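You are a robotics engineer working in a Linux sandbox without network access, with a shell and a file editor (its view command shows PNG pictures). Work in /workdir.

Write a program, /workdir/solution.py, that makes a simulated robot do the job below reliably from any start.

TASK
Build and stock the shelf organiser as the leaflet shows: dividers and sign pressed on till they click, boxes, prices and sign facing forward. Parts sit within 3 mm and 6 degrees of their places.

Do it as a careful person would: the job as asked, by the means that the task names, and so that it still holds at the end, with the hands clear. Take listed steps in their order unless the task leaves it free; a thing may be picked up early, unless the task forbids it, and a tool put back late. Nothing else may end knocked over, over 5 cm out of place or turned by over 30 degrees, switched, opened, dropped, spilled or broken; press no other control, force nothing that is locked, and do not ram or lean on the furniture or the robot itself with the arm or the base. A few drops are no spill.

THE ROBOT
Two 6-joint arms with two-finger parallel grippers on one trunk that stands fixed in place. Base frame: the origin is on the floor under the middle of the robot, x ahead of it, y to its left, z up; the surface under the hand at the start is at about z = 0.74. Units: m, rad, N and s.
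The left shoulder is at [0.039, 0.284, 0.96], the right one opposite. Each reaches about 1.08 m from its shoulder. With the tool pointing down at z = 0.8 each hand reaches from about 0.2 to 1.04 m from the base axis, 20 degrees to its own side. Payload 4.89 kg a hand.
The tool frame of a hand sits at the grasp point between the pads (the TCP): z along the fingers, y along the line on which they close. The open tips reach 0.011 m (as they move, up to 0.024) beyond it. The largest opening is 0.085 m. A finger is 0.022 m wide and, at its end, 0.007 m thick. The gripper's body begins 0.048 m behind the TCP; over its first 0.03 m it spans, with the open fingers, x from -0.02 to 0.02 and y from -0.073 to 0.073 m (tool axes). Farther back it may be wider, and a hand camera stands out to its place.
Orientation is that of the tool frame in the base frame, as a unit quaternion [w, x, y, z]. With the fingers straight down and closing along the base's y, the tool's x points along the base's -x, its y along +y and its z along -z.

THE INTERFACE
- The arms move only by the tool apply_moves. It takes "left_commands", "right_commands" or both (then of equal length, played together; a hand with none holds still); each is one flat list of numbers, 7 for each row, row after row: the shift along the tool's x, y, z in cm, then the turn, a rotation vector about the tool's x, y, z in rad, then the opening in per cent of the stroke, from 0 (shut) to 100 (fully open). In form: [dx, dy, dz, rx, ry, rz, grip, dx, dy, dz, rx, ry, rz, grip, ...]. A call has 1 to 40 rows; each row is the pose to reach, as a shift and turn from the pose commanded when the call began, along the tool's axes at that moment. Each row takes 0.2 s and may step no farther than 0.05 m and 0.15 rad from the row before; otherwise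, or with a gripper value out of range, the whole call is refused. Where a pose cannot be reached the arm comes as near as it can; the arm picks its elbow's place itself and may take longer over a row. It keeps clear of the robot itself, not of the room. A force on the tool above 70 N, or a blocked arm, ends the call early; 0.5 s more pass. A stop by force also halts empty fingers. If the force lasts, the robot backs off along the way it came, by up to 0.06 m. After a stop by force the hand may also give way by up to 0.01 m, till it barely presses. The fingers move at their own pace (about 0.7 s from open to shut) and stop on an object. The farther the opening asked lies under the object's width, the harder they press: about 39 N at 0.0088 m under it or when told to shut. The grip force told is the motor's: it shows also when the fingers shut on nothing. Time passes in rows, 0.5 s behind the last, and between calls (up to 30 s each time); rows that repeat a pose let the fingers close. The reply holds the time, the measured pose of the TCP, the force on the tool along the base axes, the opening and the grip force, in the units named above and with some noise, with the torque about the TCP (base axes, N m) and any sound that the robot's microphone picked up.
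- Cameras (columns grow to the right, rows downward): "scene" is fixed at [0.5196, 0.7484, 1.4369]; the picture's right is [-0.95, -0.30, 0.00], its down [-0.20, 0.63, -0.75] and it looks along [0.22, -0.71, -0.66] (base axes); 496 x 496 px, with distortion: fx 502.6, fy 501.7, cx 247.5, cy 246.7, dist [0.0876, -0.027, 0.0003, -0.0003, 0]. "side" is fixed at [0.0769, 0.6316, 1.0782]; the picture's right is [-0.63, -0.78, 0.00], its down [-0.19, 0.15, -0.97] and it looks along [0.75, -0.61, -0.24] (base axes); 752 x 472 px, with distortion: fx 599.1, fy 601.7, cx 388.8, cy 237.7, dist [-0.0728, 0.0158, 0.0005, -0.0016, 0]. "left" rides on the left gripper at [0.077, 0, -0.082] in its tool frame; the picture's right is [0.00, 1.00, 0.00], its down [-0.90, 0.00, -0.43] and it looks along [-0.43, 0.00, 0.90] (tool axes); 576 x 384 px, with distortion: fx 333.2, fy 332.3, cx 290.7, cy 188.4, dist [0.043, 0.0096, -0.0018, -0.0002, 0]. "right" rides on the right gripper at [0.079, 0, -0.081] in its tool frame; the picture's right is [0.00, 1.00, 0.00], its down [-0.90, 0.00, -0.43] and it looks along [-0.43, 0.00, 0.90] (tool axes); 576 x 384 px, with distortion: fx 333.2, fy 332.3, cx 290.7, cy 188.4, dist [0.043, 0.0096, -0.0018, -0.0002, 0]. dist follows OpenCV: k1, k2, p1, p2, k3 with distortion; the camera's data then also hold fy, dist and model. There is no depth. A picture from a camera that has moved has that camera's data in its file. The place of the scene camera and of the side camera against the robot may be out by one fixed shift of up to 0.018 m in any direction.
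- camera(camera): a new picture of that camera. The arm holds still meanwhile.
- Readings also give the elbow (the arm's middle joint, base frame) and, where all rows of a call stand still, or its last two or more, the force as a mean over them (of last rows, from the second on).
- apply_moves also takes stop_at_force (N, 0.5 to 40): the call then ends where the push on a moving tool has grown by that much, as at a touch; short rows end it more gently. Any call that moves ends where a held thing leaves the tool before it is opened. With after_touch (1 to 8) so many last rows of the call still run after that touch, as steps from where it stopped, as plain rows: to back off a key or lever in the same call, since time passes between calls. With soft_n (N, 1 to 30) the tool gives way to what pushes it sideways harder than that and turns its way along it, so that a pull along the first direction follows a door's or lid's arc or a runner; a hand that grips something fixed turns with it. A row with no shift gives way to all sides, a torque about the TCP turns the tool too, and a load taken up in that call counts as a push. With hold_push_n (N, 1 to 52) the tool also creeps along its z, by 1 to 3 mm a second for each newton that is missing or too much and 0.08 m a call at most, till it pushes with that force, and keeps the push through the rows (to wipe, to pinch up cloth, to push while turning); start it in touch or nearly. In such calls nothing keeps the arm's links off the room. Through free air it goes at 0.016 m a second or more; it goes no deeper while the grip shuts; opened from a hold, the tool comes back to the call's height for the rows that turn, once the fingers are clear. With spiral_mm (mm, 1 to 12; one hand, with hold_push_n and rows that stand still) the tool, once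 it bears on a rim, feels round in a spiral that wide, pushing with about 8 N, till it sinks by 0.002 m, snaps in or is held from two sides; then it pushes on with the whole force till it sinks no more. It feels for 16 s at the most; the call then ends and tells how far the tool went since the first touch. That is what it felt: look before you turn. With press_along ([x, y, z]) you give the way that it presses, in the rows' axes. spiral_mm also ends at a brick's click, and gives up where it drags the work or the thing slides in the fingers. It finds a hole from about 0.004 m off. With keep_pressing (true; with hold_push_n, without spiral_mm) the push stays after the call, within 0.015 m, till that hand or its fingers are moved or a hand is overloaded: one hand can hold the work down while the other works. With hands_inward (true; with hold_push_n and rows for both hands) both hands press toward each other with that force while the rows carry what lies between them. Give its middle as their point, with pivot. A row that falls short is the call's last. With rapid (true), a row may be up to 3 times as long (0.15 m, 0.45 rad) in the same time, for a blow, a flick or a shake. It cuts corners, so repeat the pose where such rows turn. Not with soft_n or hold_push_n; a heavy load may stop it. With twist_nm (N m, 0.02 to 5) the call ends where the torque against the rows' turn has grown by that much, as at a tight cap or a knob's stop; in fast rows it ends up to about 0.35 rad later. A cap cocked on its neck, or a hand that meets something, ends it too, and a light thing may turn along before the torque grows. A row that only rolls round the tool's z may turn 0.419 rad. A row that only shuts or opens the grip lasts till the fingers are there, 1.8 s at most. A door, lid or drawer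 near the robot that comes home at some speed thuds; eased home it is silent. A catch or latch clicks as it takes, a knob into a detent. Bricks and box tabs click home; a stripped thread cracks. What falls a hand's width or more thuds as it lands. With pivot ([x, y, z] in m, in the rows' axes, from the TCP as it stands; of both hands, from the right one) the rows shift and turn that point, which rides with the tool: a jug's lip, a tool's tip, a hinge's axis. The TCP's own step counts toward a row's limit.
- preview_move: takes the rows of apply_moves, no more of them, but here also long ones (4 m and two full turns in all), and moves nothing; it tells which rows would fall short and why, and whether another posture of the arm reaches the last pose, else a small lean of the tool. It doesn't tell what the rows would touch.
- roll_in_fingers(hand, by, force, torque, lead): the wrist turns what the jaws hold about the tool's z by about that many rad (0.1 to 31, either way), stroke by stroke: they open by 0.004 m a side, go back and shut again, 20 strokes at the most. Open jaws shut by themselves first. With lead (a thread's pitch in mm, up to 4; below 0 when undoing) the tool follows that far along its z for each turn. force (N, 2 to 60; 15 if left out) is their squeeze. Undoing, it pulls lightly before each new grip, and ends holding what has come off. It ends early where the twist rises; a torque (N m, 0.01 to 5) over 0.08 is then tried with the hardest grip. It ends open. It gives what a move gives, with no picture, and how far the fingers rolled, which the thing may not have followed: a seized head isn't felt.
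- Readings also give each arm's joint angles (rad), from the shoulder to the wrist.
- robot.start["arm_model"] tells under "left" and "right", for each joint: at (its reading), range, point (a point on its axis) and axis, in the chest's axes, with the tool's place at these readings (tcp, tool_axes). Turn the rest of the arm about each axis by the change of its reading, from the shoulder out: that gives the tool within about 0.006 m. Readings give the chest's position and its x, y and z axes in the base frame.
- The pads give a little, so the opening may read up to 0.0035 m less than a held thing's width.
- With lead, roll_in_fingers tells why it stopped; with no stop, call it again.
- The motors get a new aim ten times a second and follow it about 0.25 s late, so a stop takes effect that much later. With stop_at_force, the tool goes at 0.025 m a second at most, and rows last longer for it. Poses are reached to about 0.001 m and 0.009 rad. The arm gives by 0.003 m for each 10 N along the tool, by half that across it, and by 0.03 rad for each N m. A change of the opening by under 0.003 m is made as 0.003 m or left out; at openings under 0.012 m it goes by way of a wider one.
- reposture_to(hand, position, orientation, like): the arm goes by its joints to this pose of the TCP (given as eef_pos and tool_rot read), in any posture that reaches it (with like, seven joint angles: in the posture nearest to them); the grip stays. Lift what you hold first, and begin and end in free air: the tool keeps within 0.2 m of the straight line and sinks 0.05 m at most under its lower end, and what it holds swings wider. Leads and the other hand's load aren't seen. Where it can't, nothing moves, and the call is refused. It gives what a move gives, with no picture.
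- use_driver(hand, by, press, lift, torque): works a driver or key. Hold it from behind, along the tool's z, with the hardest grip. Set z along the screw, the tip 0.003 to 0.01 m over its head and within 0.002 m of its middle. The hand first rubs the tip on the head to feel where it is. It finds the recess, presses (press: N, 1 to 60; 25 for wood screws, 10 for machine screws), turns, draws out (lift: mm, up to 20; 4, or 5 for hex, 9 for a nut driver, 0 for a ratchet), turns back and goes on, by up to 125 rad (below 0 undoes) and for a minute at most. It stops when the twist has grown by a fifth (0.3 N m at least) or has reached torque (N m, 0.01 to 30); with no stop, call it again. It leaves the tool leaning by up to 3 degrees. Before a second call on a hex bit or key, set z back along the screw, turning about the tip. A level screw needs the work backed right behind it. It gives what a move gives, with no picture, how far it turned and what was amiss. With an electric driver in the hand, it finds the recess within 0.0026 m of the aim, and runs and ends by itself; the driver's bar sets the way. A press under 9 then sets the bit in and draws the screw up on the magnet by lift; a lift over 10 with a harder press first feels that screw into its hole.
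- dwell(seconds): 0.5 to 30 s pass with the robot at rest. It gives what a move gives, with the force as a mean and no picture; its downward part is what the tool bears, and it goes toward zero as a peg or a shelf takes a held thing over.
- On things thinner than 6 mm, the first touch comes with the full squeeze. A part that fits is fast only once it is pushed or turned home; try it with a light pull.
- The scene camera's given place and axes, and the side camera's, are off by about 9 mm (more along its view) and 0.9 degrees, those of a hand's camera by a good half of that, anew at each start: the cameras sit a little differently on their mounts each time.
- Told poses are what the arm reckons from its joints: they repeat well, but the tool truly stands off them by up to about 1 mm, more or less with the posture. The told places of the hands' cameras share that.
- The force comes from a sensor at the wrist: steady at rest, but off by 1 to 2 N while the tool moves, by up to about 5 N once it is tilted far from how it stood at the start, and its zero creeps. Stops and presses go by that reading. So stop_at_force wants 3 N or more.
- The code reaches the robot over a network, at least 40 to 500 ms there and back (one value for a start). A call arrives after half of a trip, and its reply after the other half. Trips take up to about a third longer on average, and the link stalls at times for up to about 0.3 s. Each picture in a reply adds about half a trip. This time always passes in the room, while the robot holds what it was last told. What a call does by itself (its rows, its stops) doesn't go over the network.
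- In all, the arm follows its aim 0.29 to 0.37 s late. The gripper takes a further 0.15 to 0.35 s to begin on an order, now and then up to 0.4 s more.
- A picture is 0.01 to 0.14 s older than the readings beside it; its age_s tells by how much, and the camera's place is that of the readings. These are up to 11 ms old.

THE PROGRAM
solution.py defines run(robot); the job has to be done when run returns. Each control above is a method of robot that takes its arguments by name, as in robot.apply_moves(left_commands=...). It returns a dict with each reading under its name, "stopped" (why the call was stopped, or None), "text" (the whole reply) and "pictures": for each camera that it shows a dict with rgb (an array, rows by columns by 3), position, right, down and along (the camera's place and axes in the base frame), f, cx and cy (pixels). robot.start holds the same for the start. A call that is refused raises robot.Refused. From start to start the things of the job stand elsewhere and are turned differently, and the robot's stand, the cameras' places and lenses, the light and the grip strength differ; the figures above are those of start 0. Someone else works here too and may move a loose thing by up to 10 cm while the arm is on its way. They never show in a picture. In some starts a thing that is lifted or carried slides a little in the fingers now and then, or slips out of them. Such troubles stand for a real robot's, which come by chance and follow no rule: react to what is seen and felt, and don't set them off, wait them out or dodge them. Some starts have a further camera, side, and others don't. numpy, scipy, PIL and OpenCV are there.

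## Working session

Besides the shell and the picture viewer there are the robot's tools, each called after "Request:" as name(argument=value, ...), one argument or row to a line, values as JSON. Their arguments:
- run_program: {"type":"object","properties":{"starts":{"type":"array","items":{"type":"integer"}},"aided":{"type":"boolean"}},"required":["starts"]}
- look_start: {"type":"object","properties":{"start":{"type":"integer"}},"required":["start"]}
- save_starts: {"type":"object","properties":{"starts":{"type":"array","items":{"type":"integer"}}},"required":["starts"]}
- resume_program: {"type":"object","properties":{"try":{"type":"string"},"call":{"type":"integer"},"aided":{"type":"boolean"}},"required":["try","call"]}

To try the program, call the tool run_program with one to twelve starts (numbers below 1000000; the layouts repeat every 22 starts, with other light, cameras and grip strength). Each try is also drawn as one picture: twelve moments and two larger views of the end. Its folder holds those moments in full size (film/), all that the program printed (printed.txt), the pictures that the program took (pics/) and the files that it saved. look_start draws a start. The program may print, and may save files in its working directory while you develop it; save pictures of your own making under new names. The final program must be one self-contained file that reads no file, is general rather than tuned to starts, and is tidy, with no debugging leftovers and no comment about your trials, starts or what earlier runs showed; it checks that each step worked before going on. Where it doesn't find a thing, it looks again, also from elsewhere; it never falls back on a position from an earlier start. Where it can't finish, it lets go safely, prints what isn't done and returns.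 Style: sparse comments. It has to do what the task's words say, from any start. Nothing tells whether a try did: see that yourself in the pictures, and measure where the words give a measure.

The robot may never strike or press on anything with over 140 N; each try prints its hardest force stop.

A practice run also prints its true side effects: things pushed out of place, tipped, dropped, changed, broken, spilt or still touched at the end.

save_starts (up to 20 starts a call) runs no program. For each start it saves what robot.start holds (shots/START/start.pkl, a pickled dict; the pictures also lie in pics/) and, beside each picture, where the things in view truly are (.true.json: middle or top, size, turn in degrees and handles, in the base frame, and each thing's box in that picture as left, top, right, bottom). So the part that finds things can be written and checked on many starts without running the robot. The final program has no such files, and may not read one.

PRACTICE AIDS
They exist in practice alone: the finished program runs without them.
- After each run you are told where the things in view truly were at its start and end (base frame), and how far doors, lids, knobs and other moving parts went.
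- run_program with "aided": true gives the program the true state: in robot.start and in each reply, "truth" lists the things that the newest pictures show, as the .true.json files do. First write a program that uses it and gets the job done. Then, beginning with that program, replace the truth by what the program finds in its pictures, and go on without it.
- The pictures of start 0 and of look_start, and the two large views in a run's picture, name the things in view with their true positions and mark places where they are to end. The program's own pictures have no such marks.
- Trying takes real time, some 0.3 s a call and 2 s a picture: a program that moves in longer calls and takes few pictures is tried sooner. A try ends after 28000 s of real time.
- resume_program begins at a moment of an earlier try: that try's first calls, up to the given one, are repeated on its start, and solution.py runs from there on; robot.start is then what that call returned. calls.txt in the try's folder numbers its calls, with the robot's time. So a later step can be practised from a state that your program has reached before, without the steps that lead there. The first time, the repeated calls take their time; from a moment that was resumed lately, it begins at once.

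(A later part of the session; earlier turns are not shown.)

```bash
cd /workdir && cat src/e_scene.py
```

```text
# ---------------------------------------------------------------- the table and what is on it

SURVEY = ((0.62, 0.6), (0.82, 0.6), (0.82, 0.35), (0.62, 0.35), (0.62, 0.1), (0.8, 0.1))
# Rounds of a search: the shift of a fresh overview, if any; how far off to look; the score that will do.
SEARCH = ((None, 0.38, SURE), (None, 0.24, 0.7), (None, 0.3, 0.62), (None, 0.24, PLAUSIBLE), ((0, 0), 0.3, 0.7),
          (None, 0.24, PLAUSIBLE), ((-0.07, -0.1), 0.3, PLAUSIBLE), ((0.04, 0.08), 0.3, PLAUSIBLE))
FARTHEST = 1.18
PARKED = shift(0.55, 0.6, 1.1) @ DOWN
KIT = [(LEAFLET, WHITE | DARK | ORANGE | PINK | TEAL, 1), (SIGN, DARK | RED, 1), (RACK, WOOD, 1),
       *((BOX, colour, 2) for colour in LANES), (DIVIDER, WHITE, 4), *((CLIP, colour, 1) for colour in LANES)]
VANTAGES = np.array([[looking_at((0, 0, 0), azimuth, elevation, distance, roll) for roll in range(0, 360, 45)]
                     for azimuth in range(0, 360, 20) for elevation in (30, 45, 62, 80)
                     for distance in (0.22, 0.3, 0.42)])


class Scene:
    def __init__(self, robot):
        self.robot = robot
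        self.arms = {side: Arm(robot, side) for side in SIDES}
        self.table = Solid.of([(450, 1500, -900, 900, 700, TABLE / MM)])
        self.base = Part(BASE, DARK)
        self.parts = [self.base]
        self.shunned, self.prepared, self.loosened = [], False, False
        self.chance = np.random.default_rng(0)

    def all(self, *shapes):
        return [part for part in self.parts if part.shape in shapes]

    def riders(self, carrier):
        return [part for part in self.parts if part.carrier is carrier]

    def put(self, carrier, pose):
        carrier.pose = pose
        for part in self.riders(carrier):
            part.pose = pose @ part.place

    def others(self, *parts):
        return solid_of(part for part in self.parts if part.pose is not None and part not in parts)

    def obstacles(self, *parts):
        return Solid.join([self.others(*parts), self.table])

    def partner(self, arm):
        return next(other for other in self.arms.values() if other is not arm)

    def park(self, arm):
        parked = mirrored(arm.side, PARKED)
        if apart(arm.pose, parked)[0] > 0.02:
            self.move(arm, parked)

    def travel(self, arm, tool):
        """Parks the other hand and takes this one to the pose."""
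        try:
            self.park(self.partner(arm))
        except Blocked:
            self.park(arm)
            self.park(self.partner(arm))
        self.move(arm, tool)

    def move(self, arm, tool, reserved=NOTHING):
        """Takes the hand to the pose, round everything that is known."""
        joints, stretch = inverse_kinematics(arm.side, tool)
        other = self.partner(arm)
        moving = Solid.join([hand(arm.gap)] + ([arm.held.shape.solid.at(arm.hold)] if arm.held else []))
        fixed = Solid.join([self.obstacles(arm.held), body(other.side, other.pose, other.gap).grown(0.02), reserved])
        waypoints = reachable(joints, stretch) and route(arm.side, arm.joints, joints, moving, fixed)
        if not waypoints:
            raise Blocked(f"the {arm.side} hand has no free way")
        if arm.follow(waypoints):
            raise Trouble(f"the {arm.side} hand was stopped on its way")

    def lift_clear(self, arm):
        """Raises a hand above whatever may stand on the table."""
        height = TABLE + 0.23 - arm.pose[2, 3]
        if height > 0.01:
            with suppress(Blocked):
                self.move(arm, forward_kinematics(arm.side, raised(arm.side, arm.joints, height))[0])

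    def snap(self, arm):
        return View(arm, self.robot.camera(camera=arm.side)["pictures"][arm.side])

    def views_from(self, arm, tools):
        views = []
        for tool in tools:
            if reachable(*inverse_kinematics(arm.side, tool)):
                self.travel(arm, tool)
                views.append(self.snap(arm))
        return views

    def overview(self, offset=(0, 0)):
        return [view for arm in self.arms.values() for view in self.views_from(
            arm, [mirrored(arm.side, shift(x + offset[0], y + offset[1], 1.08) @ DOWN) for x, y in SURVEY])]

    def look(self, target, merit, earlier=(), busy=None, reserved=NOTHING):
        """A picture of the target from the best place that a hand can get to, away from the earlier ones.

        A busy arm stays where it is, and the reserved space is left to it. None if there is no such place.
        """
        arms = [arm for arm in self.arms.values() if arm is not busy]
        tools = shift(target) @ VANTAGES
        eyes = (tools[:, 0] @ CAMERA)[:, :3, 3]
        merits = np.array([merit(eye) for eye in eyes], float)
        for view in earlier:
            merits *= np.clip(norm(eyes - view.camera[:3, 3], axis=1) / 0.25, 0, 1)
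        scores = np.array([merits[:, None] / (8 + strain(arm.side, tools)) for arm in arms])
        fixed = Solid.join([self.obstacles(), reserved])
        for index in np.argsort(-scores, axis=None)[:np.count_nonzero(scores > 0)]:
            which, *vantage = np.unravel_index(index, scores.shape)
            arm, tool = arms[which], tools[tuple(vantage)]
            if room(arm.side, inverse_kinematics(arm.side, tool[None])[0], hand(STROKE), fixed)[0] > 0.019:
                try:
                    self.move(arm, tool, reserved) if busy else self.travel(arm, tool)
                except Blocked:
                    continue
                if arm.gap < 0.06 and not arm.held:
                    arm.grip(STROKE)
                return self.snap(arm)
        return None

    def survey(self):
        """Finds the table and every part, and calibrates the cameras on the fingers and the base."""
        views, stills = self.overview(), {}
        for arm in self.arms.values():
            own = [view for view in views if view.arm is arm]
            stills[arm], arm.tint = pad_view(arm, own), table_tint(own)
        self.table = find_table(views)
        found = search(self.base, views, self.others(), self.table, self.area(0.08), [UPRIGHT])
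        if not found:
            raise Trouble("the base is not in sight")
        self.base.pose = found[0][1].pose
        facing(self.base, views, self.others(self.base))
        for arm in self.arms.values():
            way = self.base.middle - mirrored(arm.side, shift(SHOULDER))[:3, 3]
            heading = np.degrees(np.arctan2(way[1], way[0]))
            views += self.views_from(arm, [looking_at(self.base.middle, heading + azimuth, 55, 0.42, roll) for azimuth, roll
                                           in ((-35, -70), (0, -100), (0, 0), (0, 100), (35, 70))])
            if calibrate(arm, self.base, [view for view in views if view.arm is arm], stills[arm]) < PLAUSIBLE:
                raise Trouble("the base does not show as it should")
        self.table = find_table(views)
        for shape, colour, count in KIT:
            parts = [Part(shape, colour) for _ in range(count)]
            area = self.area(0.12, np.inf) if shape is LEAFLET else self.area()
            rests = shape.rests[:2 if shape is DIVIDER else 1]
            found = search(parts[0], views, self.others(), self.table, area, rests, count)
            self.parts += parts
            for part, (score, guess) in itertools.zip_longest(parts, found, fillvalue=(0, None)):
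                part.pose, part.unsure = guess.pose if score > 0.3 else None, score < 0.65 and shape is not LEAFLET
            if shape is RACK:
                self.fill_rack(parts[0], views)
        self.parts = [part for part in self.parts if part.shape is not LEAFLET or part.pose is not None]
        for part in self.all(*MOVABLE):
            if part.unsure:
                part.forget()
                part.unsure = False
                self.find(part)
            elif part.pose is not None:
                fit(part, best_views(part, views, self.others(part)), self.others(part), sliding(3, 3))
                self.face(part, views)

    def area(self, margin=0.0, farthest=FARTHEST):
        corners = self.table.corners()[0, :, :2]
        return corners.min(0) + margin, np.minimum(corners.max(0) - margin, (farthest, np.inf))

    def inset(self, points):
        """How far the points keep within the table's edges."""
        return (self.table.half[0] - abs(self.table.local(points)[0]))[:, :2].min()

    def fill_rack(self, rack, views):
        """Puts the grey stops on the side of the rack that shows more grey."""
        def greyness(pose):
            return sum(hue(Part(BACK_STOP, DARK, pose @ slot), views, self.others()) for slot in SLOTS[:3])

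        if rack.pose is None:
            self.find(rack)
        for k, slot in enumerate(SLOTS):
            stop = Part(BACK_STOP if k < 3 else FRONT_STOP, GREY)
            stop.carrier, stop.place = rack, slot
            self.parts.append(stop)
        self.put(rack, max(rack.pose, rack.pose @ spin(Z, 180), key=greyness))
        stops = self.riders(rack)
        others = self.others(rack, *stops)
        fit(rack, best_views(rack, views, others), others, sliding(3, 2), riders=stops)

    def face(self, part, views):
        """Makes sure which way the part's front looks, if its marks can be seen."""
        if not part.shape.marks:
            return
        points, normal, _ = part.shape.marks[0]
        others, closer = self.others(part), []
        cover = Solid.join([others, self.table.grown(-MM)])

        def merit(eye):
            sights = [(apply(rival.pose, points), rival.pose[:3, :3] @ normal) for rival in flipped(part)]
            return max((1 - cover.hides(mark, eye).mean()) * ((eye - mark[0]) @ out / norm(eye - mark[0]) - 0.25)
                       / norm(eye - mark[0]) for mark, out in sights)

        while (lead := facing(part, views + closer, others)) < 15 and len(closer) < 3:
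            view = self.look(part.middle, merit, closer)
            if view is None:
                break
            closer.append(view)
            fit(part, closer, others, sliding(3, 3))
        part.unsure = lead < 15

    def audit(self, views):
        """Forgets the loose parts that the views do not show where they were."""
        for part in self.all(RACK, *MOVABLE):
            if part.pose is not None and part.carrier is None:
                others, seen = self.others(part), part.at(part.pose)
                near = [view for view in views if norm(view.camera[:3, 3] - part.middle) < 0.55]
                if sum(map(len, outlines([part], near, others))) > 150 and support(part, near, others) < 0.6:
                    fit(seen, near, others, sliding(4, 4))
                    note("audit", seen, near, part.pose, None, part, likeness(seen, near, others))
                    if likeness(seen, near, others) < 0.4:
                        part.forget()

    def find(self, part):
        """Looks for a part round where it was last, then all over the table."""
        for rider in self.riders(part):
            rider.pose = None
        for arm in self.arms.values():
            self.lift_clear(arm)
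        spots = [apply(pose, part.shape.centre) for pose in part.trail]
        target = origin = next((spot for spot in spots[::-1] if norm((spot - spots[0])[:2]) < 0.15), None)
        views = []
        for offset, distance, enough in SEARCH:
            if offset:
                found = search(part, self.overview(offset), self.others(), self.table, self.area(), part.shape.rests)
                target, views = found[0][1].middle if found else origin, []
            if target is None:
                continue
            target = np.r_[target[:2], min(target[2], TABLE + 0.05)]
            views = self.circle(target, max(distance, 2.5 * part.shape.radius), views)
            self.audit(views)
            score, guess = self.locate(part, views, target)
            note("found", guess, views, target, score)
            if score > enough:
                self.put(part, guess.pose)
                self.face(part, views)
                return
            if score > 0.45 and (score > PLAUSIBLE or norm(guess.middle - target) > 0.03):
                target = guess.middle
            elif origin is not None:
                target = origin
        raise Trouble(f"the {part} is not to be found")

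    def circle(self, target, distance, views):
        """The views and three more of the target, from about that distance."""
        cover = self.others()
        points = target + 0.03 * np.array([Z, X + Z / 2, Y + Z / 2, Z / 2 - X, Z / 2 - Y])

        def merit(eye):
            sight = eye - target
            fitness = np.exp(-((norm(sight) - distance) / 0.12) ** 2 - ((sight[2] / norm(sight) - 0.85) / 0.35) ** 2)
            return fitness * (1.1 - cover.hides(points, eye).mean())

        for _ in range(3):
            views = views + list(filter(None, [self.look(target, merit, views)]))
        return views

    def locate(self, part, views, target):
        """The likeliest pose of a part near the target, with its score."""
        shape, others = part.shape, self.others()
        sketches = [Sketch(view, [other for other in self.parts if other.pose is not None]) for view in views]
        area = np.clip([target[:2] - 0.2, target[:2] + 0.2], *self.area())
        guesses = [guess for _, guess in search(part, views, others, self.table, area, shape.rests)]
        for pose in self.haunts(part):
            guesses.append(part.at(pose))
            reach = np.r_[3 * MM, 3 * MM, 3 * MM * (shape not in (BASE, RACK)), rad([7 * (shape in STOPS), 0, 3])]
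            fit(guesses[-1], views, others, reach, pose if shape in STOPS else None)
        found = [(credit(guess, sketches, others), guess) for guess in guesses]
        if shape not in (BASE, RACK, LEAFLET):
            score, guess = trace(part, sketches, others, target)
            found.append((score - 0.03, guess and self.laid(guess, views)))
        found = [(score, guess) for score, guess in found if guess and guess.middle[0] < FARTHEST]
        score, guess = max(found, key=lambda entry: entry[0], default=(0, None))
        if guess and part.trail and shape is RACK:
            guess.pose = min((guess.pose @ flip for flip in shape.alike), key=lambda pose: apart(pose, part.trail[-1])[1])
        elif guess and part.taken_at is not None and shape in STOPS and guess.pose[2, 2] < 0.7:
            guess.pose = min((guess.pose @ flip for flip in shape.alike), key=lambda pose: norm(pose[:3, 3] - part.taken_at)
                             - 0.1 * pose[2, 2] - 0.001 * pose[2, 1])
        return score, guess

    def haunts(self, part):
        """The poses in which a missing part is worth trying first."""
        poses = part.trail[-2:]
        if part.shape in STOPS:
            poses += [rack.pose @ slot for rack in self.all(RACK) if rack.pose is not None for slot in SLOTS]
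        return poses + [self.base.pose @ step.place for step in STEPS if step.shape is part.shape and self.base.pose is not None]

    def laid(self, part, views):
        """The part lying level on what is beneath it, or else touching the table, if the views bear that out."""
        shape, others = part.shape, self.others()
        pose, rest = max(itertools.product([part.pose @ flip for flip in shape.alike], shape.rests),
                         key=lambda pair: pair[0][2, :3] @ pair[1][2, :3])
        tilt = np.cross(pose[:3, :3] @ rest[2, :3], Z)
        level = shift(part.middle) @ frame(turn(tilt)) @ shift(-part.middle) @ pose
        lifts = np.array([shift(0, 0, height * MM) for height in np.arange(-5, 5, 0.25)])
        free = gaps(shape.solid.grown(4 * MM * (abs(rest[2, :3]) - 1)).at(level), lifts, self.obstacles()) > 0
        sag = TABLE - apply(pose, shape.vertices)[:, 2].min()
        for guess, plausible in ((part.at(lifts[free.argmax()] @ level), norm(tilt) < 0.2 and free.any() and not free[0]),
                                 (part.at(shift(0, 0, sag) @ pose), -5 * MM < sag < 0)):
            if plausible:
                fit(guess, views, others, sliding(2, 2))
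                if likeness(guess, views, others) > likeness(part, views, others) - 0.12:
                    return guess
        return part.at(pose)

    def anchor(self, carrier, view, near, hands):
        """The pose of the base or the rack by this picture, if it shows it well enough near the point; else None."""
        rigid = [part for part in self.riders(carrier) if part.shape is DIVIDER]
        others = Solid.join([self.others(carrier, *rigid), hands])
        seen, *riders = group = [part.at(part.pose) for part in [carrier, *rigid]]
        fit(seen, [view], others, np.array([6 * MM, 6 * MM, 1.5 * MM, 0, 0, rad(1.5)]), shift(near), riders)
        agreement, doubt = support(seen, [view], others, riders), vagueness(group, view, others, shift(near))
        note("base", seen, view, carrier.pose, None, agreement, doubt / MM, (seen.pose @ inv(carrier.pose) @ shift(near))[:3, 3] / MM - near / MM)
        return seen.pose if agreement > 0.6 and doubt < MM else None

    def anchored(self, carrier, views, near, arm=None):
        """The views that show the carrier, each set right by it; the arm's own view moves the carrier instead."""
        good = []
        for view in filter(None, views):
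            hands = NOTHING if arm in (None, view.arm) else body(arm.side, arm.pose, arm.gap)
            pose = self.anchor(carrier, view, near, hands)
            if pose is not None:
                if view.arm is arm:
                    self.put(carrier, pose)
                view.told = carrier.pose @ inv(pose) @ view.told
                good.append(view)
        return good
```

```bash
cd /workdir && cat src/d_plan.py src/z_dev.py
```

```text
# ---------------------------------------------------------------- clearance

def gaps(moving, poses, fixed, reach=0.02):
    """For each pose of the moving solid, its least gap to the fixed one, up to the reach."""
    centres = moving.centre @ poses[:, :3, :3].transpose(0, 2, 1) + poses[:, None, :3, 3]
    distances = fixed.distance(centres.reshape(-1, 3)).reshape((-1,) + centres.shape[:2])
    block, pose, piece = np.nonzero(distances < norm(moving.half, axis=1) + reach)
    a, b = poses[pose, :3, :3] @ moving.axes[piece], fixed.axes[block]
    rows_a, rows_b = a.transpose(0, 2, 1), b.transpose(0, 2, 1)
    axes = np.concatenate([rows_a, rows_b, np.cross(rows_a[:, :, None], rows_b[:, None]).reshape(-1, 9, 3)], 1)
    free = (abs(axes @ (centres[pose, piece] - fixed.centre[block])[..., None])
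            - abs(axes @ a) @ moving.half[piece, :, None] - abs(axes @ b) @ fixed.half[block, :, None])[..., 0]
    length = norm(axes, axis=2)
    least = np.full(len(poses), reach)
    np.minimum.at(least, pose, np.where(length > 1e-3, free / np.maximum(length, 1e-3), -1).max(1))
    return least


def hand(gap):
    return Solid.join([fingers(gap), HAND_BODY])


def limbs(side, joints):
    """Points along the upper arm, the forearm and the wrist."""
    poses, centres = forward_kinematics(side, joints)
    elbow, wrist, bend, flange = np.moveaxis(centres, -2, 0)
    shoulder, inward = mirrored(side, shift(SHOULDER))[:3, 3], bend - wrist
    return np.stack([(shoulder + 2 * elbow) / 3 + inward, elbow + inward, elbow, (2 * elbow + wrist) / 3,
                     (elbow + 2 * wrist) / 3, wrist, (wrist + bend) / 2, bend, flange,
                     flange + 0.06 * poses[..., :3, 2]], -2)


LIMB_RADIUS = np.array([0.085, 0.085, 0.085, 0.065, 0.06, 0.065, 0.06, 0.062, 0.062, 0.055])


def body(side, tool, gap):
    """The hand and the arm as blocks."""
    points = limbs(side, inverse_kinematics(side, tool)[0])
    cubes = Solid(points, np.tile(np.eye(3), (len(points), 1, 1)), LIMB_RADIUS[:, None] * np.full(3, 0.85))
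    return Solid.join([hand(gap).at(tool), cubes])


def room(side, joints, moving, fixed):
    """For each posture, the least gap between the fixed solid and the arm with what it moves."""
    points = limbs(side, joints)
    arm = fixed.distance(points.reshape(-1, 3)).min(0).reshape(points.shape[:2]) - LIMB_RADIUS
    walls = 0.85 - abs(points[..., 1])
    return np.minimum(gaps(moving, forward_kinematics(side, joints)[0], fixed), np.minimum(arm, walls).min(1))


def raised(side, joints, height):
    above, stretch = inverse_kinematics(side, shift(0, 0, height) @ forward_kinematics(side, joints)[0])
    return above if reachable(above, stretch) else joints - height / 0.8 * np.eye(6)[1]


def route(side, start, goal, moving, fixed):
    """Joint waypoints between two postures that keep clear, as low as that allows; or None."""
    ends = forward_kinematics(side, np.array([start, goal]))[0]
    snug = np.minimum(room(side, np.array([start, goal]), moving, fixed), 12 * MM) - 1.5 * MM

    def clear(waypoints):
        joints = np.concatenate([np.linspace(a, b, 3 + int(abs((b - a) * [80, 80, 50, 35, 35, 15]).max()))
                                 for a, b in zip(waypoints, waypoints[1:])])
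        poses = forward_kinematics(side, joints)[0]
        away = norm((poses[:, None, :3, 3] - ends[:, :3, 3]) * (1, 1, 0.1), axis=2)
        wanted = np.minimum((snug + 0.2 * away).min(1), 18 * MM)
        return all((room(side, joints[k::4], moving, fixed) >= wanted[k::4]).all() for k in (2, 0, 1, 3) if k < len(joints))

    heights = sorted(itertools.product((0, 0.03, 0.07, 0.12, 0.18, 0.26), repeat=2), key=sum)
    for first, second in heights:
        waypoints = [start] + [raised(side, start, first)] * (first > 0) + [raised(side, goal, second)] * (second > 0) + [goal]
        if clear(waypoints):
            return waypoints
    chance = np.random.default_rng(0)
    for _ in range(60):
        first, second = (raised(side, end, chance.uniform(0.05, 0.25)) + chance.normal(size=6) * [0.06, 0, 0, 0.1, 0.1, 0.2]
                         for end in (start, goal))
        middle = raised(side, (first + second) / 2, chance.uniform(0, 0.15))
        if clear([start, first, middle, second, goal]):
            return [start, first, middle, second, goal]
    return None


# ---------------------------------------------------------------- grasps

Grasp = namedtuple("Grasp", "pose width opening back cost fitting")
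LEANS = (0, 15, -15, 30, -30, 45, -45, 60, -60)


def pinches(shape, axis, up, floor, width, leans=LEANS, cost=0.0, fitting=0, spare=16):
    """Grasps that close along the axis and come from about the way up, with their tips at the floor point.

    Those that lean by less than the fitting angle may set the part in its place.
    """
    width, opening = width * MM, min(STROKE, (width + spare) * MM)
    for lean, sign in itertools.product(leans, (1, -1)):
        way = -turn(axis * rad(lean)) @ up
        pad = np.array(floor) * MM + up * (11 * abs(np.sin(rad(lean))) + 10 * np.cos(rad(lean))) * MM
        pose = frame(np.array([np.cross(sign * axis, way), sign * axis, way]).T, pad + way * (10 * MM - fingertip(width)))
        back = next((d for d in (0.06, 0.07, 0.08) if gaps(fingers(opening).grown(np.array([0, 0.01, 0])),
                                                           pose[None] @ shift(0, 0, -d), shape.solid)[0] > 0.018), 0.09)
        grasp = Grasp(pose, width, opening, back, cost + (lean / 50) ** 2, abs(lean) < fitting)
        if (gaps(hand(opening), approach(pose, grasp), shape.solid).min() > 1.5 * MM
                and gaps(HAND_BODY, pose[None], shape.solid)[0] > 6 * MM
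                and gaps(fingers(width + MM), pose[None], shape.solid)[0] > 0):
            yield grasp


def approach(tool, grasp):
    return np.array([tool @ shift(0, 0, -f * grasp.back) for f in np.linspace(0, 1, 5)])


def stop_grasps(shape):
    top = 2 * shape.centre[2] / MM
    grasps, central = list(pinches(shape, Y, Z, (0, 0, top - 27), 5, fitting=50)), []
    for sign in (1, -1):
        grasps += pinches(shape, Y, sign * X, (sign * 15, 0, top - 14), 5, cost=2, fitting=90)
        for depth, cost in ((6, 2), (1.8, 3)):
            grasps += pinches(shape, X, sign * Y, (0, -sign * depth, top - 20), 74, LEANS[:7], cost, fitting=90)
            central += pinches(shape, X, sign * Y, (0, -sign * depth, top / 2), 74, LEANS[:3], cost + 0.5)
            if top < 75:
                central += pinches(shape, Z, sign * Y, (0, -sign * depth, top / 2), top, LEANS[:5], cost)
    return grasps + central + [grasp._replace(pose=shape.flips[3] @ grasp.pose, cost=grasp.cost + 5) for grasp in grasps]


def divider_grasps(shape):
    yield from pinches(shape, Y, Z, (0, 0, 17), 4, fitting=50)
    for end in (-56.1, 56.1):
        yield from pinches(shape, X, Z, (end, 0, 22), 14.2, (0,), cost=1)
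        for face in (1, -1):
            yield from pinches(shape, X, face * Y, (end, face * 3.5, 34), 14.2, cost=0.5)
    for face in (1, -1):
        yield from pinches(shape, Z, face * Y, (0, -face * 6, 23), 46, cost=0.5)
    yield from pinches(shape, Y, -Z, (0, 0, 20), 20, cost=1)


def clip_grasps(shape):
    yield from pinches(shape, Y, Z, (0, 0, 14), 14, fitting=65)
    yield from pinches(shape, X, Z, (0, 0, 14), 52, cost=0.7, fitting=65)
    for up in (Y, -Y):
        yield from pinches(shape, X, up, (0, -4 * up[1], 20), 52, cost=1)
        yield from pinches(shape, Z, up, (0, -4 * up[1], 18), 36, cost=1)
    yield from pinches(shape, X, -Z, (0, 0, 22), 52, cost=1)


def box_grasps(shape):
    for axis, width, across in ((X, 54, Y), (Y, 44, X)):
        yield from pinches(shape, axis, Z, (0, 0, 88), width, LEANS[:7], fitting=50, spare=20)
        yield from pinches(shape, axis, Z, (0, 0, 96), width, LEANS[3:7], cost=0.3, fitting=50, spare=16)
        for sign in (1, -1):
            rim = sign * np.cross(axis, Z) * (shape.size @ across / 2 / MM - 10)
            for height in (86, 98):
                yield from pinches(shape, axis, Z, rim + height * Z, width, (sign * 55, sign * 65), cost=0.5, spare=20)
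        yield from pinches(shape, axis, -Z, (0, 0, 32), width, (45, -45), cost=1, spare=20)
        for up in (across, -across):
            yield from pinches(shape, axis, up, (*(-10 * up[:2]), 60), width, (0, 30, -30, 55, -55), cost=1, spare=20)


def sign_grasps(shape):
    yield from pinches(shape, Y, Z, (0, 0, 148), 4, fitting=65)
    for side in (-1, 1):
        yield from pinches(shape, Y, Z, (60 * side, 0, 148), 4, cost=1.5)
        for face in (1, -1):
            yield from pinches(shape, X, face * Y, (85.2 * side, -face * 8.5, 60), 13.5, (0, 20, -20, 35, -35, 50, -50), cost=2)


def stud_grasps(shape):
    for x, y in itertools.product(DIVIDER_X, (-50, 14)):
        yield from pinches(shape, X, Z, (x, y, DECK + 1.6), 7, (0, 15, -15), spare=14)
        yield from pinches(shape, Y, Z, (x, y, DECK + 1.6), 14, (0, 15, -15), spare=14)


GRASPS = {shape: list(grasps(shape)) for shape, grasps in (
    (DIVIDER, divider_grasps), (BACK_STOP, stop_grasps), (FRONT_STOP, stop_grasps), (CLIP, clip_grasps),
    (BOX, box_grasps), (SIGN, sign_grasps), (BASE, stud_grasps))}


# ---------------------------------------------------------------- planning transfers

SIDES = ("left", "right")
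Station = namedtuple("Station", "pose rise drop margin", defaults=[0.0, 2 * MM])
Leg = namedtuple("Leg", "side grasp station")
HOP = 15 * MM * Z


def strain(side, tools):
    """The cost of working at these tool poses; infinite where the arm cannot."""
    joints, stretch = inverse_kinematics(side, tools)
    cost = (np.maximum(stretch - 0.76, 0) / 0.04) ** 2 + 1.5 * (1 + tools[..., 2, 2]) + 0.05 * joints[..., 5] ** 2
    return np.where(reachable(joints, stretch, 0.804), cost, np.inf)


def station_costs(side, grasps, stations):
    """The strain of each grasp at each station."""
    poses, rises, *_ = (np.array(field) for field in zip(*stations))
    tools = poses @ np.array([grasp.pose for grasp in grasps])[:, None]
    lifted, backed = tools.copy(), tools.copy()
    lifted[..., :3, 3] += rises
    backed[..., :3, 3] -= tools[..., :3, 2] * np.array([grasp.back for grasp in grasps])[:, None, None]
    costs = np.max([strain(side, poses) for poses in (tools, lifted, backed)], 0)
    return np.where(tools[..., 2, 2] < -0.3, costs, np.inf)


def leeway(side, grasp, station, fixed):
    """The least gap that the arm leaves while it takes or leaves a part there."""
    tool = shift(0, 0, 2 * MM) @ station.pose @ grasp.pose
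    lift = np.array([shift(f * station.rise) @ tool for f in (0, 0.5, 1)])
    return min(room(side, inverse_kinematics(side, poses)[0], hand(gap), fixed).min()
               for poses, gap in ((approach(tool, grasp), grasp.opening), (lift, grasp.width)))


def plan(shape, start, spots, goals, fixed, fitting, shunned=()):
    """The cheapest legs from the start to one of the goals, with new grasps at spots on the way; or None."""
    grasps, stations = GRASPS[shape], [start, *spots, *goals]
    costs = np.array([station_costs(side, grasps, stations) for side in SIDES])
    costs += np.array([grasp.cost for grasp in grasps])[:, None] / 2 + 1.5
    costs += np.array([norm(station.pose[:3, 3] - start.pose[:3, 3]) + 200 * station.drop for station in stations])
    levels = np.array([station.pose[2] for station in stations[1:]])
    for k, grasp in enumerate(grasps):
        corners = hand(grasp.width).at(grasp.pose).corners().reshape(-1, 3)
        costs[:, k, 1:][:, (corners @ levels[:, :3].T).min(0) + levels[:, 3] < TABLE] = np.inf
    if fitting:
        costs[:, [not grasp.fitting for grasp in grasps], -len(goals):] = np.inf
    for side, grasp in shunned:
        costs[SIDES.index(side), [other is grasp for other in grasps], 0] += 2
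    checked = set()
    while True:
        values = [np.r_[np.full(len(stations) - len(goals), np.inf), np.zeros(len(goals))]]
        for _ in range(4):
            onward = (costs + values[-1]).min(2, keepdims=True)
            values.append(np.minimum(values[-1], (costs + onward).min((0, 1))))
        if np.isinf(values[-1][0]):
            return None
        legs, uses, here = [], [], 0
        for value in values[-2::-1]:
            if here >= len(stations) - len(goals):
                break
            total = costs[:, :, here, None] + costs + value
            arm, grasp, there = np.unravel_index(total.argmin(), total.shape)
            legs.append(Leg(SIDES[arm], grasps[grasp], stations[there]))
            uses += [(arm, grasp, here), (arm, grasp, there)]
            here = there
        fresh = set(uses) - checked
        if not fresh:
            return legs
        for arm, grasp, station in fresh:
            gap = leeway(SIDES[arm], grasps[grasp], stations[station], fixed)
            costs[arm, grasp, station] += np.inf if gap < stations[station].margin else max(0, 1 - gap / (10 * MM))
        checked |= fresh


def free_spots(part, table, fixed, count=24):
    """Stations on the bare table, well spread, with the part upright or about as it rests now."""
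    shape = part.shape
    points = np.array([(x, y, 0) for x in np.arange(0.5, 0.94, 0.025) for y in np.arange(-0.65, 0.66, 0.025)])
    points = points[(abs(table.local(points)[0]) < table.half[0] - 0.03)[:, :2].all(1)]
    rests = [rest for rest in shape.rests
             if rest is shape.rests[0] or rest[2, :3] @ part.pose[2, :3] > 0.5 or part.pose[2, 2] < -0.9]
    poses = np.tile([shape.resting(rest, 0, 0, yaw) for rest in rests for yaw in rad(np.arange(0, 360, 30))],
                    (len(points), 1, 1, 1))
    poses[..., :3, 3] += points[:, None]
    free = np.array([gaps(shape.hull, column, fixed, 0.05) for column in poses.swapaxes(0, 1)]).T
    corners = shape.hull.corners()[0] @ poses[..., :3, :3].swapaxes(-1, -2) + poses[..., None, :3, 3]
    inside = table.half[0, :2] - abs(table.local(corners.reshape(-1, 3))[0, :, :2]).reshape(*free.shape, -1, 2)
    usable = (free > 0.016) & (inside.min((2, 3)) > 0.005)
    merit, spots = (free * usable).mean(1), []
    for _ in range(count):
        best = merit.argmax()
        if merit[best] <= 0:
            break
        spots += [Station(pose, HOP) for pose in poses[best, usable[best]]]
        merit[norm(points - points[best], axis=1) < 0.07] = 0
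    return spots


# ---------------------------------------------------------------- dev hooks
import pickle, time, traceback, base64, zlib
DEV = dict(job=None, calls=0, n=0, views=[], t=0, truth=[], told=set(), steps=set(), drops={})
SHAPES = {s.name: s for s in (BASE, DIVIDER, BACK_STOP, FRONT_STOP, CLIP, BOX, SIGN, RACK, LEAFLET)}
np.set_printoptions(suppress=True, precision=4, linewidth=200)

def dump_state(job):
    return dict(parts=[(p.shape.name, p.colour, p.pose, p.place) for p in job.parts], table=tuple(job.table),
                more=[(p.carrier and job.parts.index(p.carrier), list(p.trail), p.taken_at, p.unsure) for p in job.parts],
                arms={k: (a.mount, a.tint, a.opening, a.pose) for k, a in job.arms.items()})

def load_state(job, st):
    job.parts = [Part(SHAPES[n], GREY if "stop" in n else c, pose) for n, c, pose, _ in st['parts']]
    for p, (_, _, _, place), (c, last, at, unsure) in zip(job.parts, st['parts'], st['more']):
        p.carrier, p.trail, p.taken_at, p.unsure = None if c is None else job.parts[c], last if isinstance(last, list) else [last] * (last is not None), at, unsure
        p.place = next((s.place for s in STEPS if place is not None and np.allclose(s.place, place, atol=1e-3)), place)
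    job.base = job.parts[0]; job.table = Solid(*st['table']); job.prepared = st.get('prepared', False)
    for k, a in job.arms.items(): a.mount, a.tint, a.opening = st['arms'][k][:3]

def delta(pose, ref, axes):
    R = axes[:3, :3]
    return f"{(R.T @ (pose[:3,3]-ref[:3,3]) / MM).round(1)}{np.degrees(R.T @ rotvec(pose[:3,:3] @ ref[:3,:3].T)).round(1)}"

def kin(t, p):
    return p.shape.name in t['name'] and COLOUR_NAMES.get(p.colour, '') in t['name']

def true_error(part):
    ts = [t for t in DEV['truth'] if kin(t, part)]; b = [t for t in DEV['truth'] if 'base' in t['name']]
    if not ts or not b or part.place is None: return ''
    t = min(ts, key=lambda t: norm(np.array(t['centre']) - part.middle)); B = DEV['job'].base.pose
    e = B[:3, :3].T @ (np.array(t['centre']) - np.r_[b[0]['centre'][:2], TABLE]) - apply(part.place, part.shape.centre) + 0.2 * MM * Y * (part.shape is BOX)
    return f"TRUE {(e / MM).round(1)} yaw {(t['yaw'] - b[0]['yaw'] + 180) % 360 - 180} tilt {t['tilt']}"

def note(tag, *a):
    job = DEV['job']; head = f"[{DEV['calls']} {DEV['t']:.0f}s] {tag}"
    if tag == 'found':
        part, views, target, score = a
        print(head, *[f"v{v.n}" for v in views], part, part and part.middle.round(3), part and part.pose[2, :3].round(2), f"{score:.2f}")
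        for v in views if part else (): DEV['views'][v.n].setdefault('fits', []).append((tag, part.shape.name, part.colour, part.pose, part.pose, v.told))
    elif tag in ('seen', 'hold', 'base', 'done', 'audit'):
        part, views, ref = a[:3]; axes = a[3] if a[3] is not None else ref
        views = views if isinstance(views, list) else [views]; c = shift(part.shape.centre)
        print(head, *[f"v{v.n}" for v in views], delta(part.pose @ c, ref @ c, axes) if tag != 'base' else a[-1].round(1),
              *[f"{x:.2f}" for x in a[4:] if isinstance(x, (float, np.floating))], f"{part} {true_error(a[4])}" if tag in ('done', 'audit') else '')
        for v in views: DEV['views'][v.n].setdefault('fits', []).append((tag, part.shape.name, part.colour, part.pose, ref, v.told))
    elif tag == 'leg':
        print(head, a[0], a[0].middle.round(3), [(l.side[0], 'xyz'[abs(l.grasp.pose[:3,1]).argmax()] + f"{l.grasp.width*1e3:.0f}", (-l.grasp.pose[:3,2]).round(1).tolist(), l.station.pose[:2,3].round(2).tolist(), l.station.drop) for l in a[1]])
    else:
        print(head, *[(x.round(1) if isinstance(x, np.ndarray) else round(float(x), 4) if isinstance(x, (float, np.floating)) else 'force' if isinstance(x, str) and 'force on the tool changed' in x and len(x) < 250 else x) for x in a])

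class Spy:
    def __init__(self, robot): self.r = robot; self.start = robot.start; self.Refused = robot.Refused
    def __getattr__(self, name):
        def call(**k):
            DEV['calls'] += 1; r = getattr(self.r, name)(**k); DEV['t'] = r.get('t', DEV['t'])
            if name != 'camera':
                rows = next((v for q, v in k.items() if q.endswith('_commands')), [])
                with open('replies.txt', 'a') as fh: fh.write(f"#{DEV['calls']} {[q for q in k]} n={len(rows)//7} last={rows[-7:]} {r['text']!r}\n")
            if name == 'camera':
                DEV['pic'] = r['pictures'][k['camera']]; T = r.get('truth') or []; DEV['truth'] = T = T['things'] if isinstance(T, dict) else T
                job = DEV['job']
                for t in T if DEV.get('surveyed') else ():
                    c = np.array(t['centre']); ps = [p for p in job.parts if kin(t, p)]; key = (t['name'], *(c * 100).round())
                    if ps and all(p.pose is None or norm(p.middle - c) > 0.008 for p in ps) and key not in DEV['told']:
                        DEV['told'].add(key); print(f"[{DEV['calls']}]   ??", t['name'], t['centre'], t['yaw'], 'tilt', t['tilt'], 'known' if all(p.pose is not None for p in ps) else 'lost')
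            if r.get('heard') or (r['stopped'] and 'changed by as much' not in r['stopped']): print(f"[{DEV['calls']}]   !!", r.get('heard'), (r['stopped'] or '')[:110])
            return r
        return call

_snap = Scene.snap
def snap(self, arm):
    v = _snap(self, arm); p = dict(DEV['pic']); p['png'] = cv2.imencode('.png', p.pop('rgb'))[1]
    v.n = len(DEV['views']); DEV['views'].append(dict(side=arm.side, tag=str(v.n), pic=p, tool=arm.pose, gap=arm.gap, state=dump_state(self), truth=DEV['truth']))
    return v
Scene.snap = snap

_init = Scene.__init__
def init(self, robot):
    _init(self, robot); DEV['job'] = self
Scene.__init__ = init

_advance = Job.advance
def advance(self, step):
    n = STEPS.index(step)
    if n == STOP_AT: raise SystemError('stop')
    if n not in DEV['steps']:
        DEV['steps'].add(n); DEV['n'] = n
        pickle.dump(dict(dump_state(self), step=n, calls=DEV['calls'], prepared=True), open(f'state{n}.pkl', 'wb'))
        print(f"=== step {n} call {DEV['calls']}")
    return _advance(self, step)
Job.advance = advance

_survey = Scene.survey
def survey(self):
    _survey(self); DEV['surveyed'] = True; pickle.dump(dict(dump_state(self), calls=DEV['calls']), open('survey.pkl', 'wb'))
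Scene.survey = survey

_follow = Arm.follow
def follow(self, waypoints, rest=2):
    n = DEV['n']
    if self.held and DEV['steps'] and n in DROPS and n not in DEV['drops']:
        rng = np.random.default_rng([n, int(abs(DEV['job'].base.pose[1, 3]) * 1e5)]); DEV['drops'][n] = True; rows = []
        self.play = lambda poses, rest=0: rows.extend(poses); _follow(self, waypoints); del self.play
        k = min(len(rows) - 1, int(rng.uniform(*DROP_SPAN) * len(rows))); part = self.held; out = []
        if k > 30: self.play(rows[:k - 30]); rows = rows[k - 30:]; k = 30
        for i, pose in enumerate(rows[:k + 4]):
            s = inv(self.pose) @ pose; out += [*(100 * s[:3, 3]), *rotvec(s[:3, :3]), 0 if self.opening == 0 and i < k else 100 * min(STROKE, self.opening if i < k else self.grasp.width + 0.012) / STROKE]
        self.read(self.robot.apply_moves(**{self.side + '_commands': np.round(out, 5).tolist()}))
        self.opening = min(STROKE, self.grasp.width + 0.012); print(f"[{DEV['calls']}] INJECTED drop of {part} at", (self.pose @ self.hold)[:3, 3].round(3))
        self.feel('left the tool')
    return _follow(self, waypoints, rest)
Arm.follow = follow
RESUME, STOP_AT, DROPS, DROP_SPAN = None, 99, (), (0.05, 0.9)
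_run = run
def run(robot):
    global RESUME
    if RESUME:
        RESUME = min(pickle.loads(zlib.decompress(base64.b64decode(RESUME))), key=lambda st: sum(norm(st['arms'][s][3][:3, 3] - robot.start[s + '_eef_pos']) for s in SIDES)); DEV['calls'] = RESUME['calls']; DEV['surveyed'] = True
        Scene.survey = lambda self: load_state(self, RESUME)
    t0 = time.process_time(); import sys; out = sys.stdout; sys.stdout = open('log.txt', 'w', buffering=1)
    try: _run(Spy(robot))
    except BaseException: print(traceback.format_exc()[-900:])
    print('cpu', round(time.process_time() - t0), 'calls', DEV['calls'], 'views', len(DEV['views']), 't', DEV['t'])
    pickle.dump(DEV['views'], open('views.pkl', 'wb')); sys.stdout = out
    print(''.join([l for l in open('log.txt') if not l.startswith(('[', '===', ' '))][-3:])[-300:])
```

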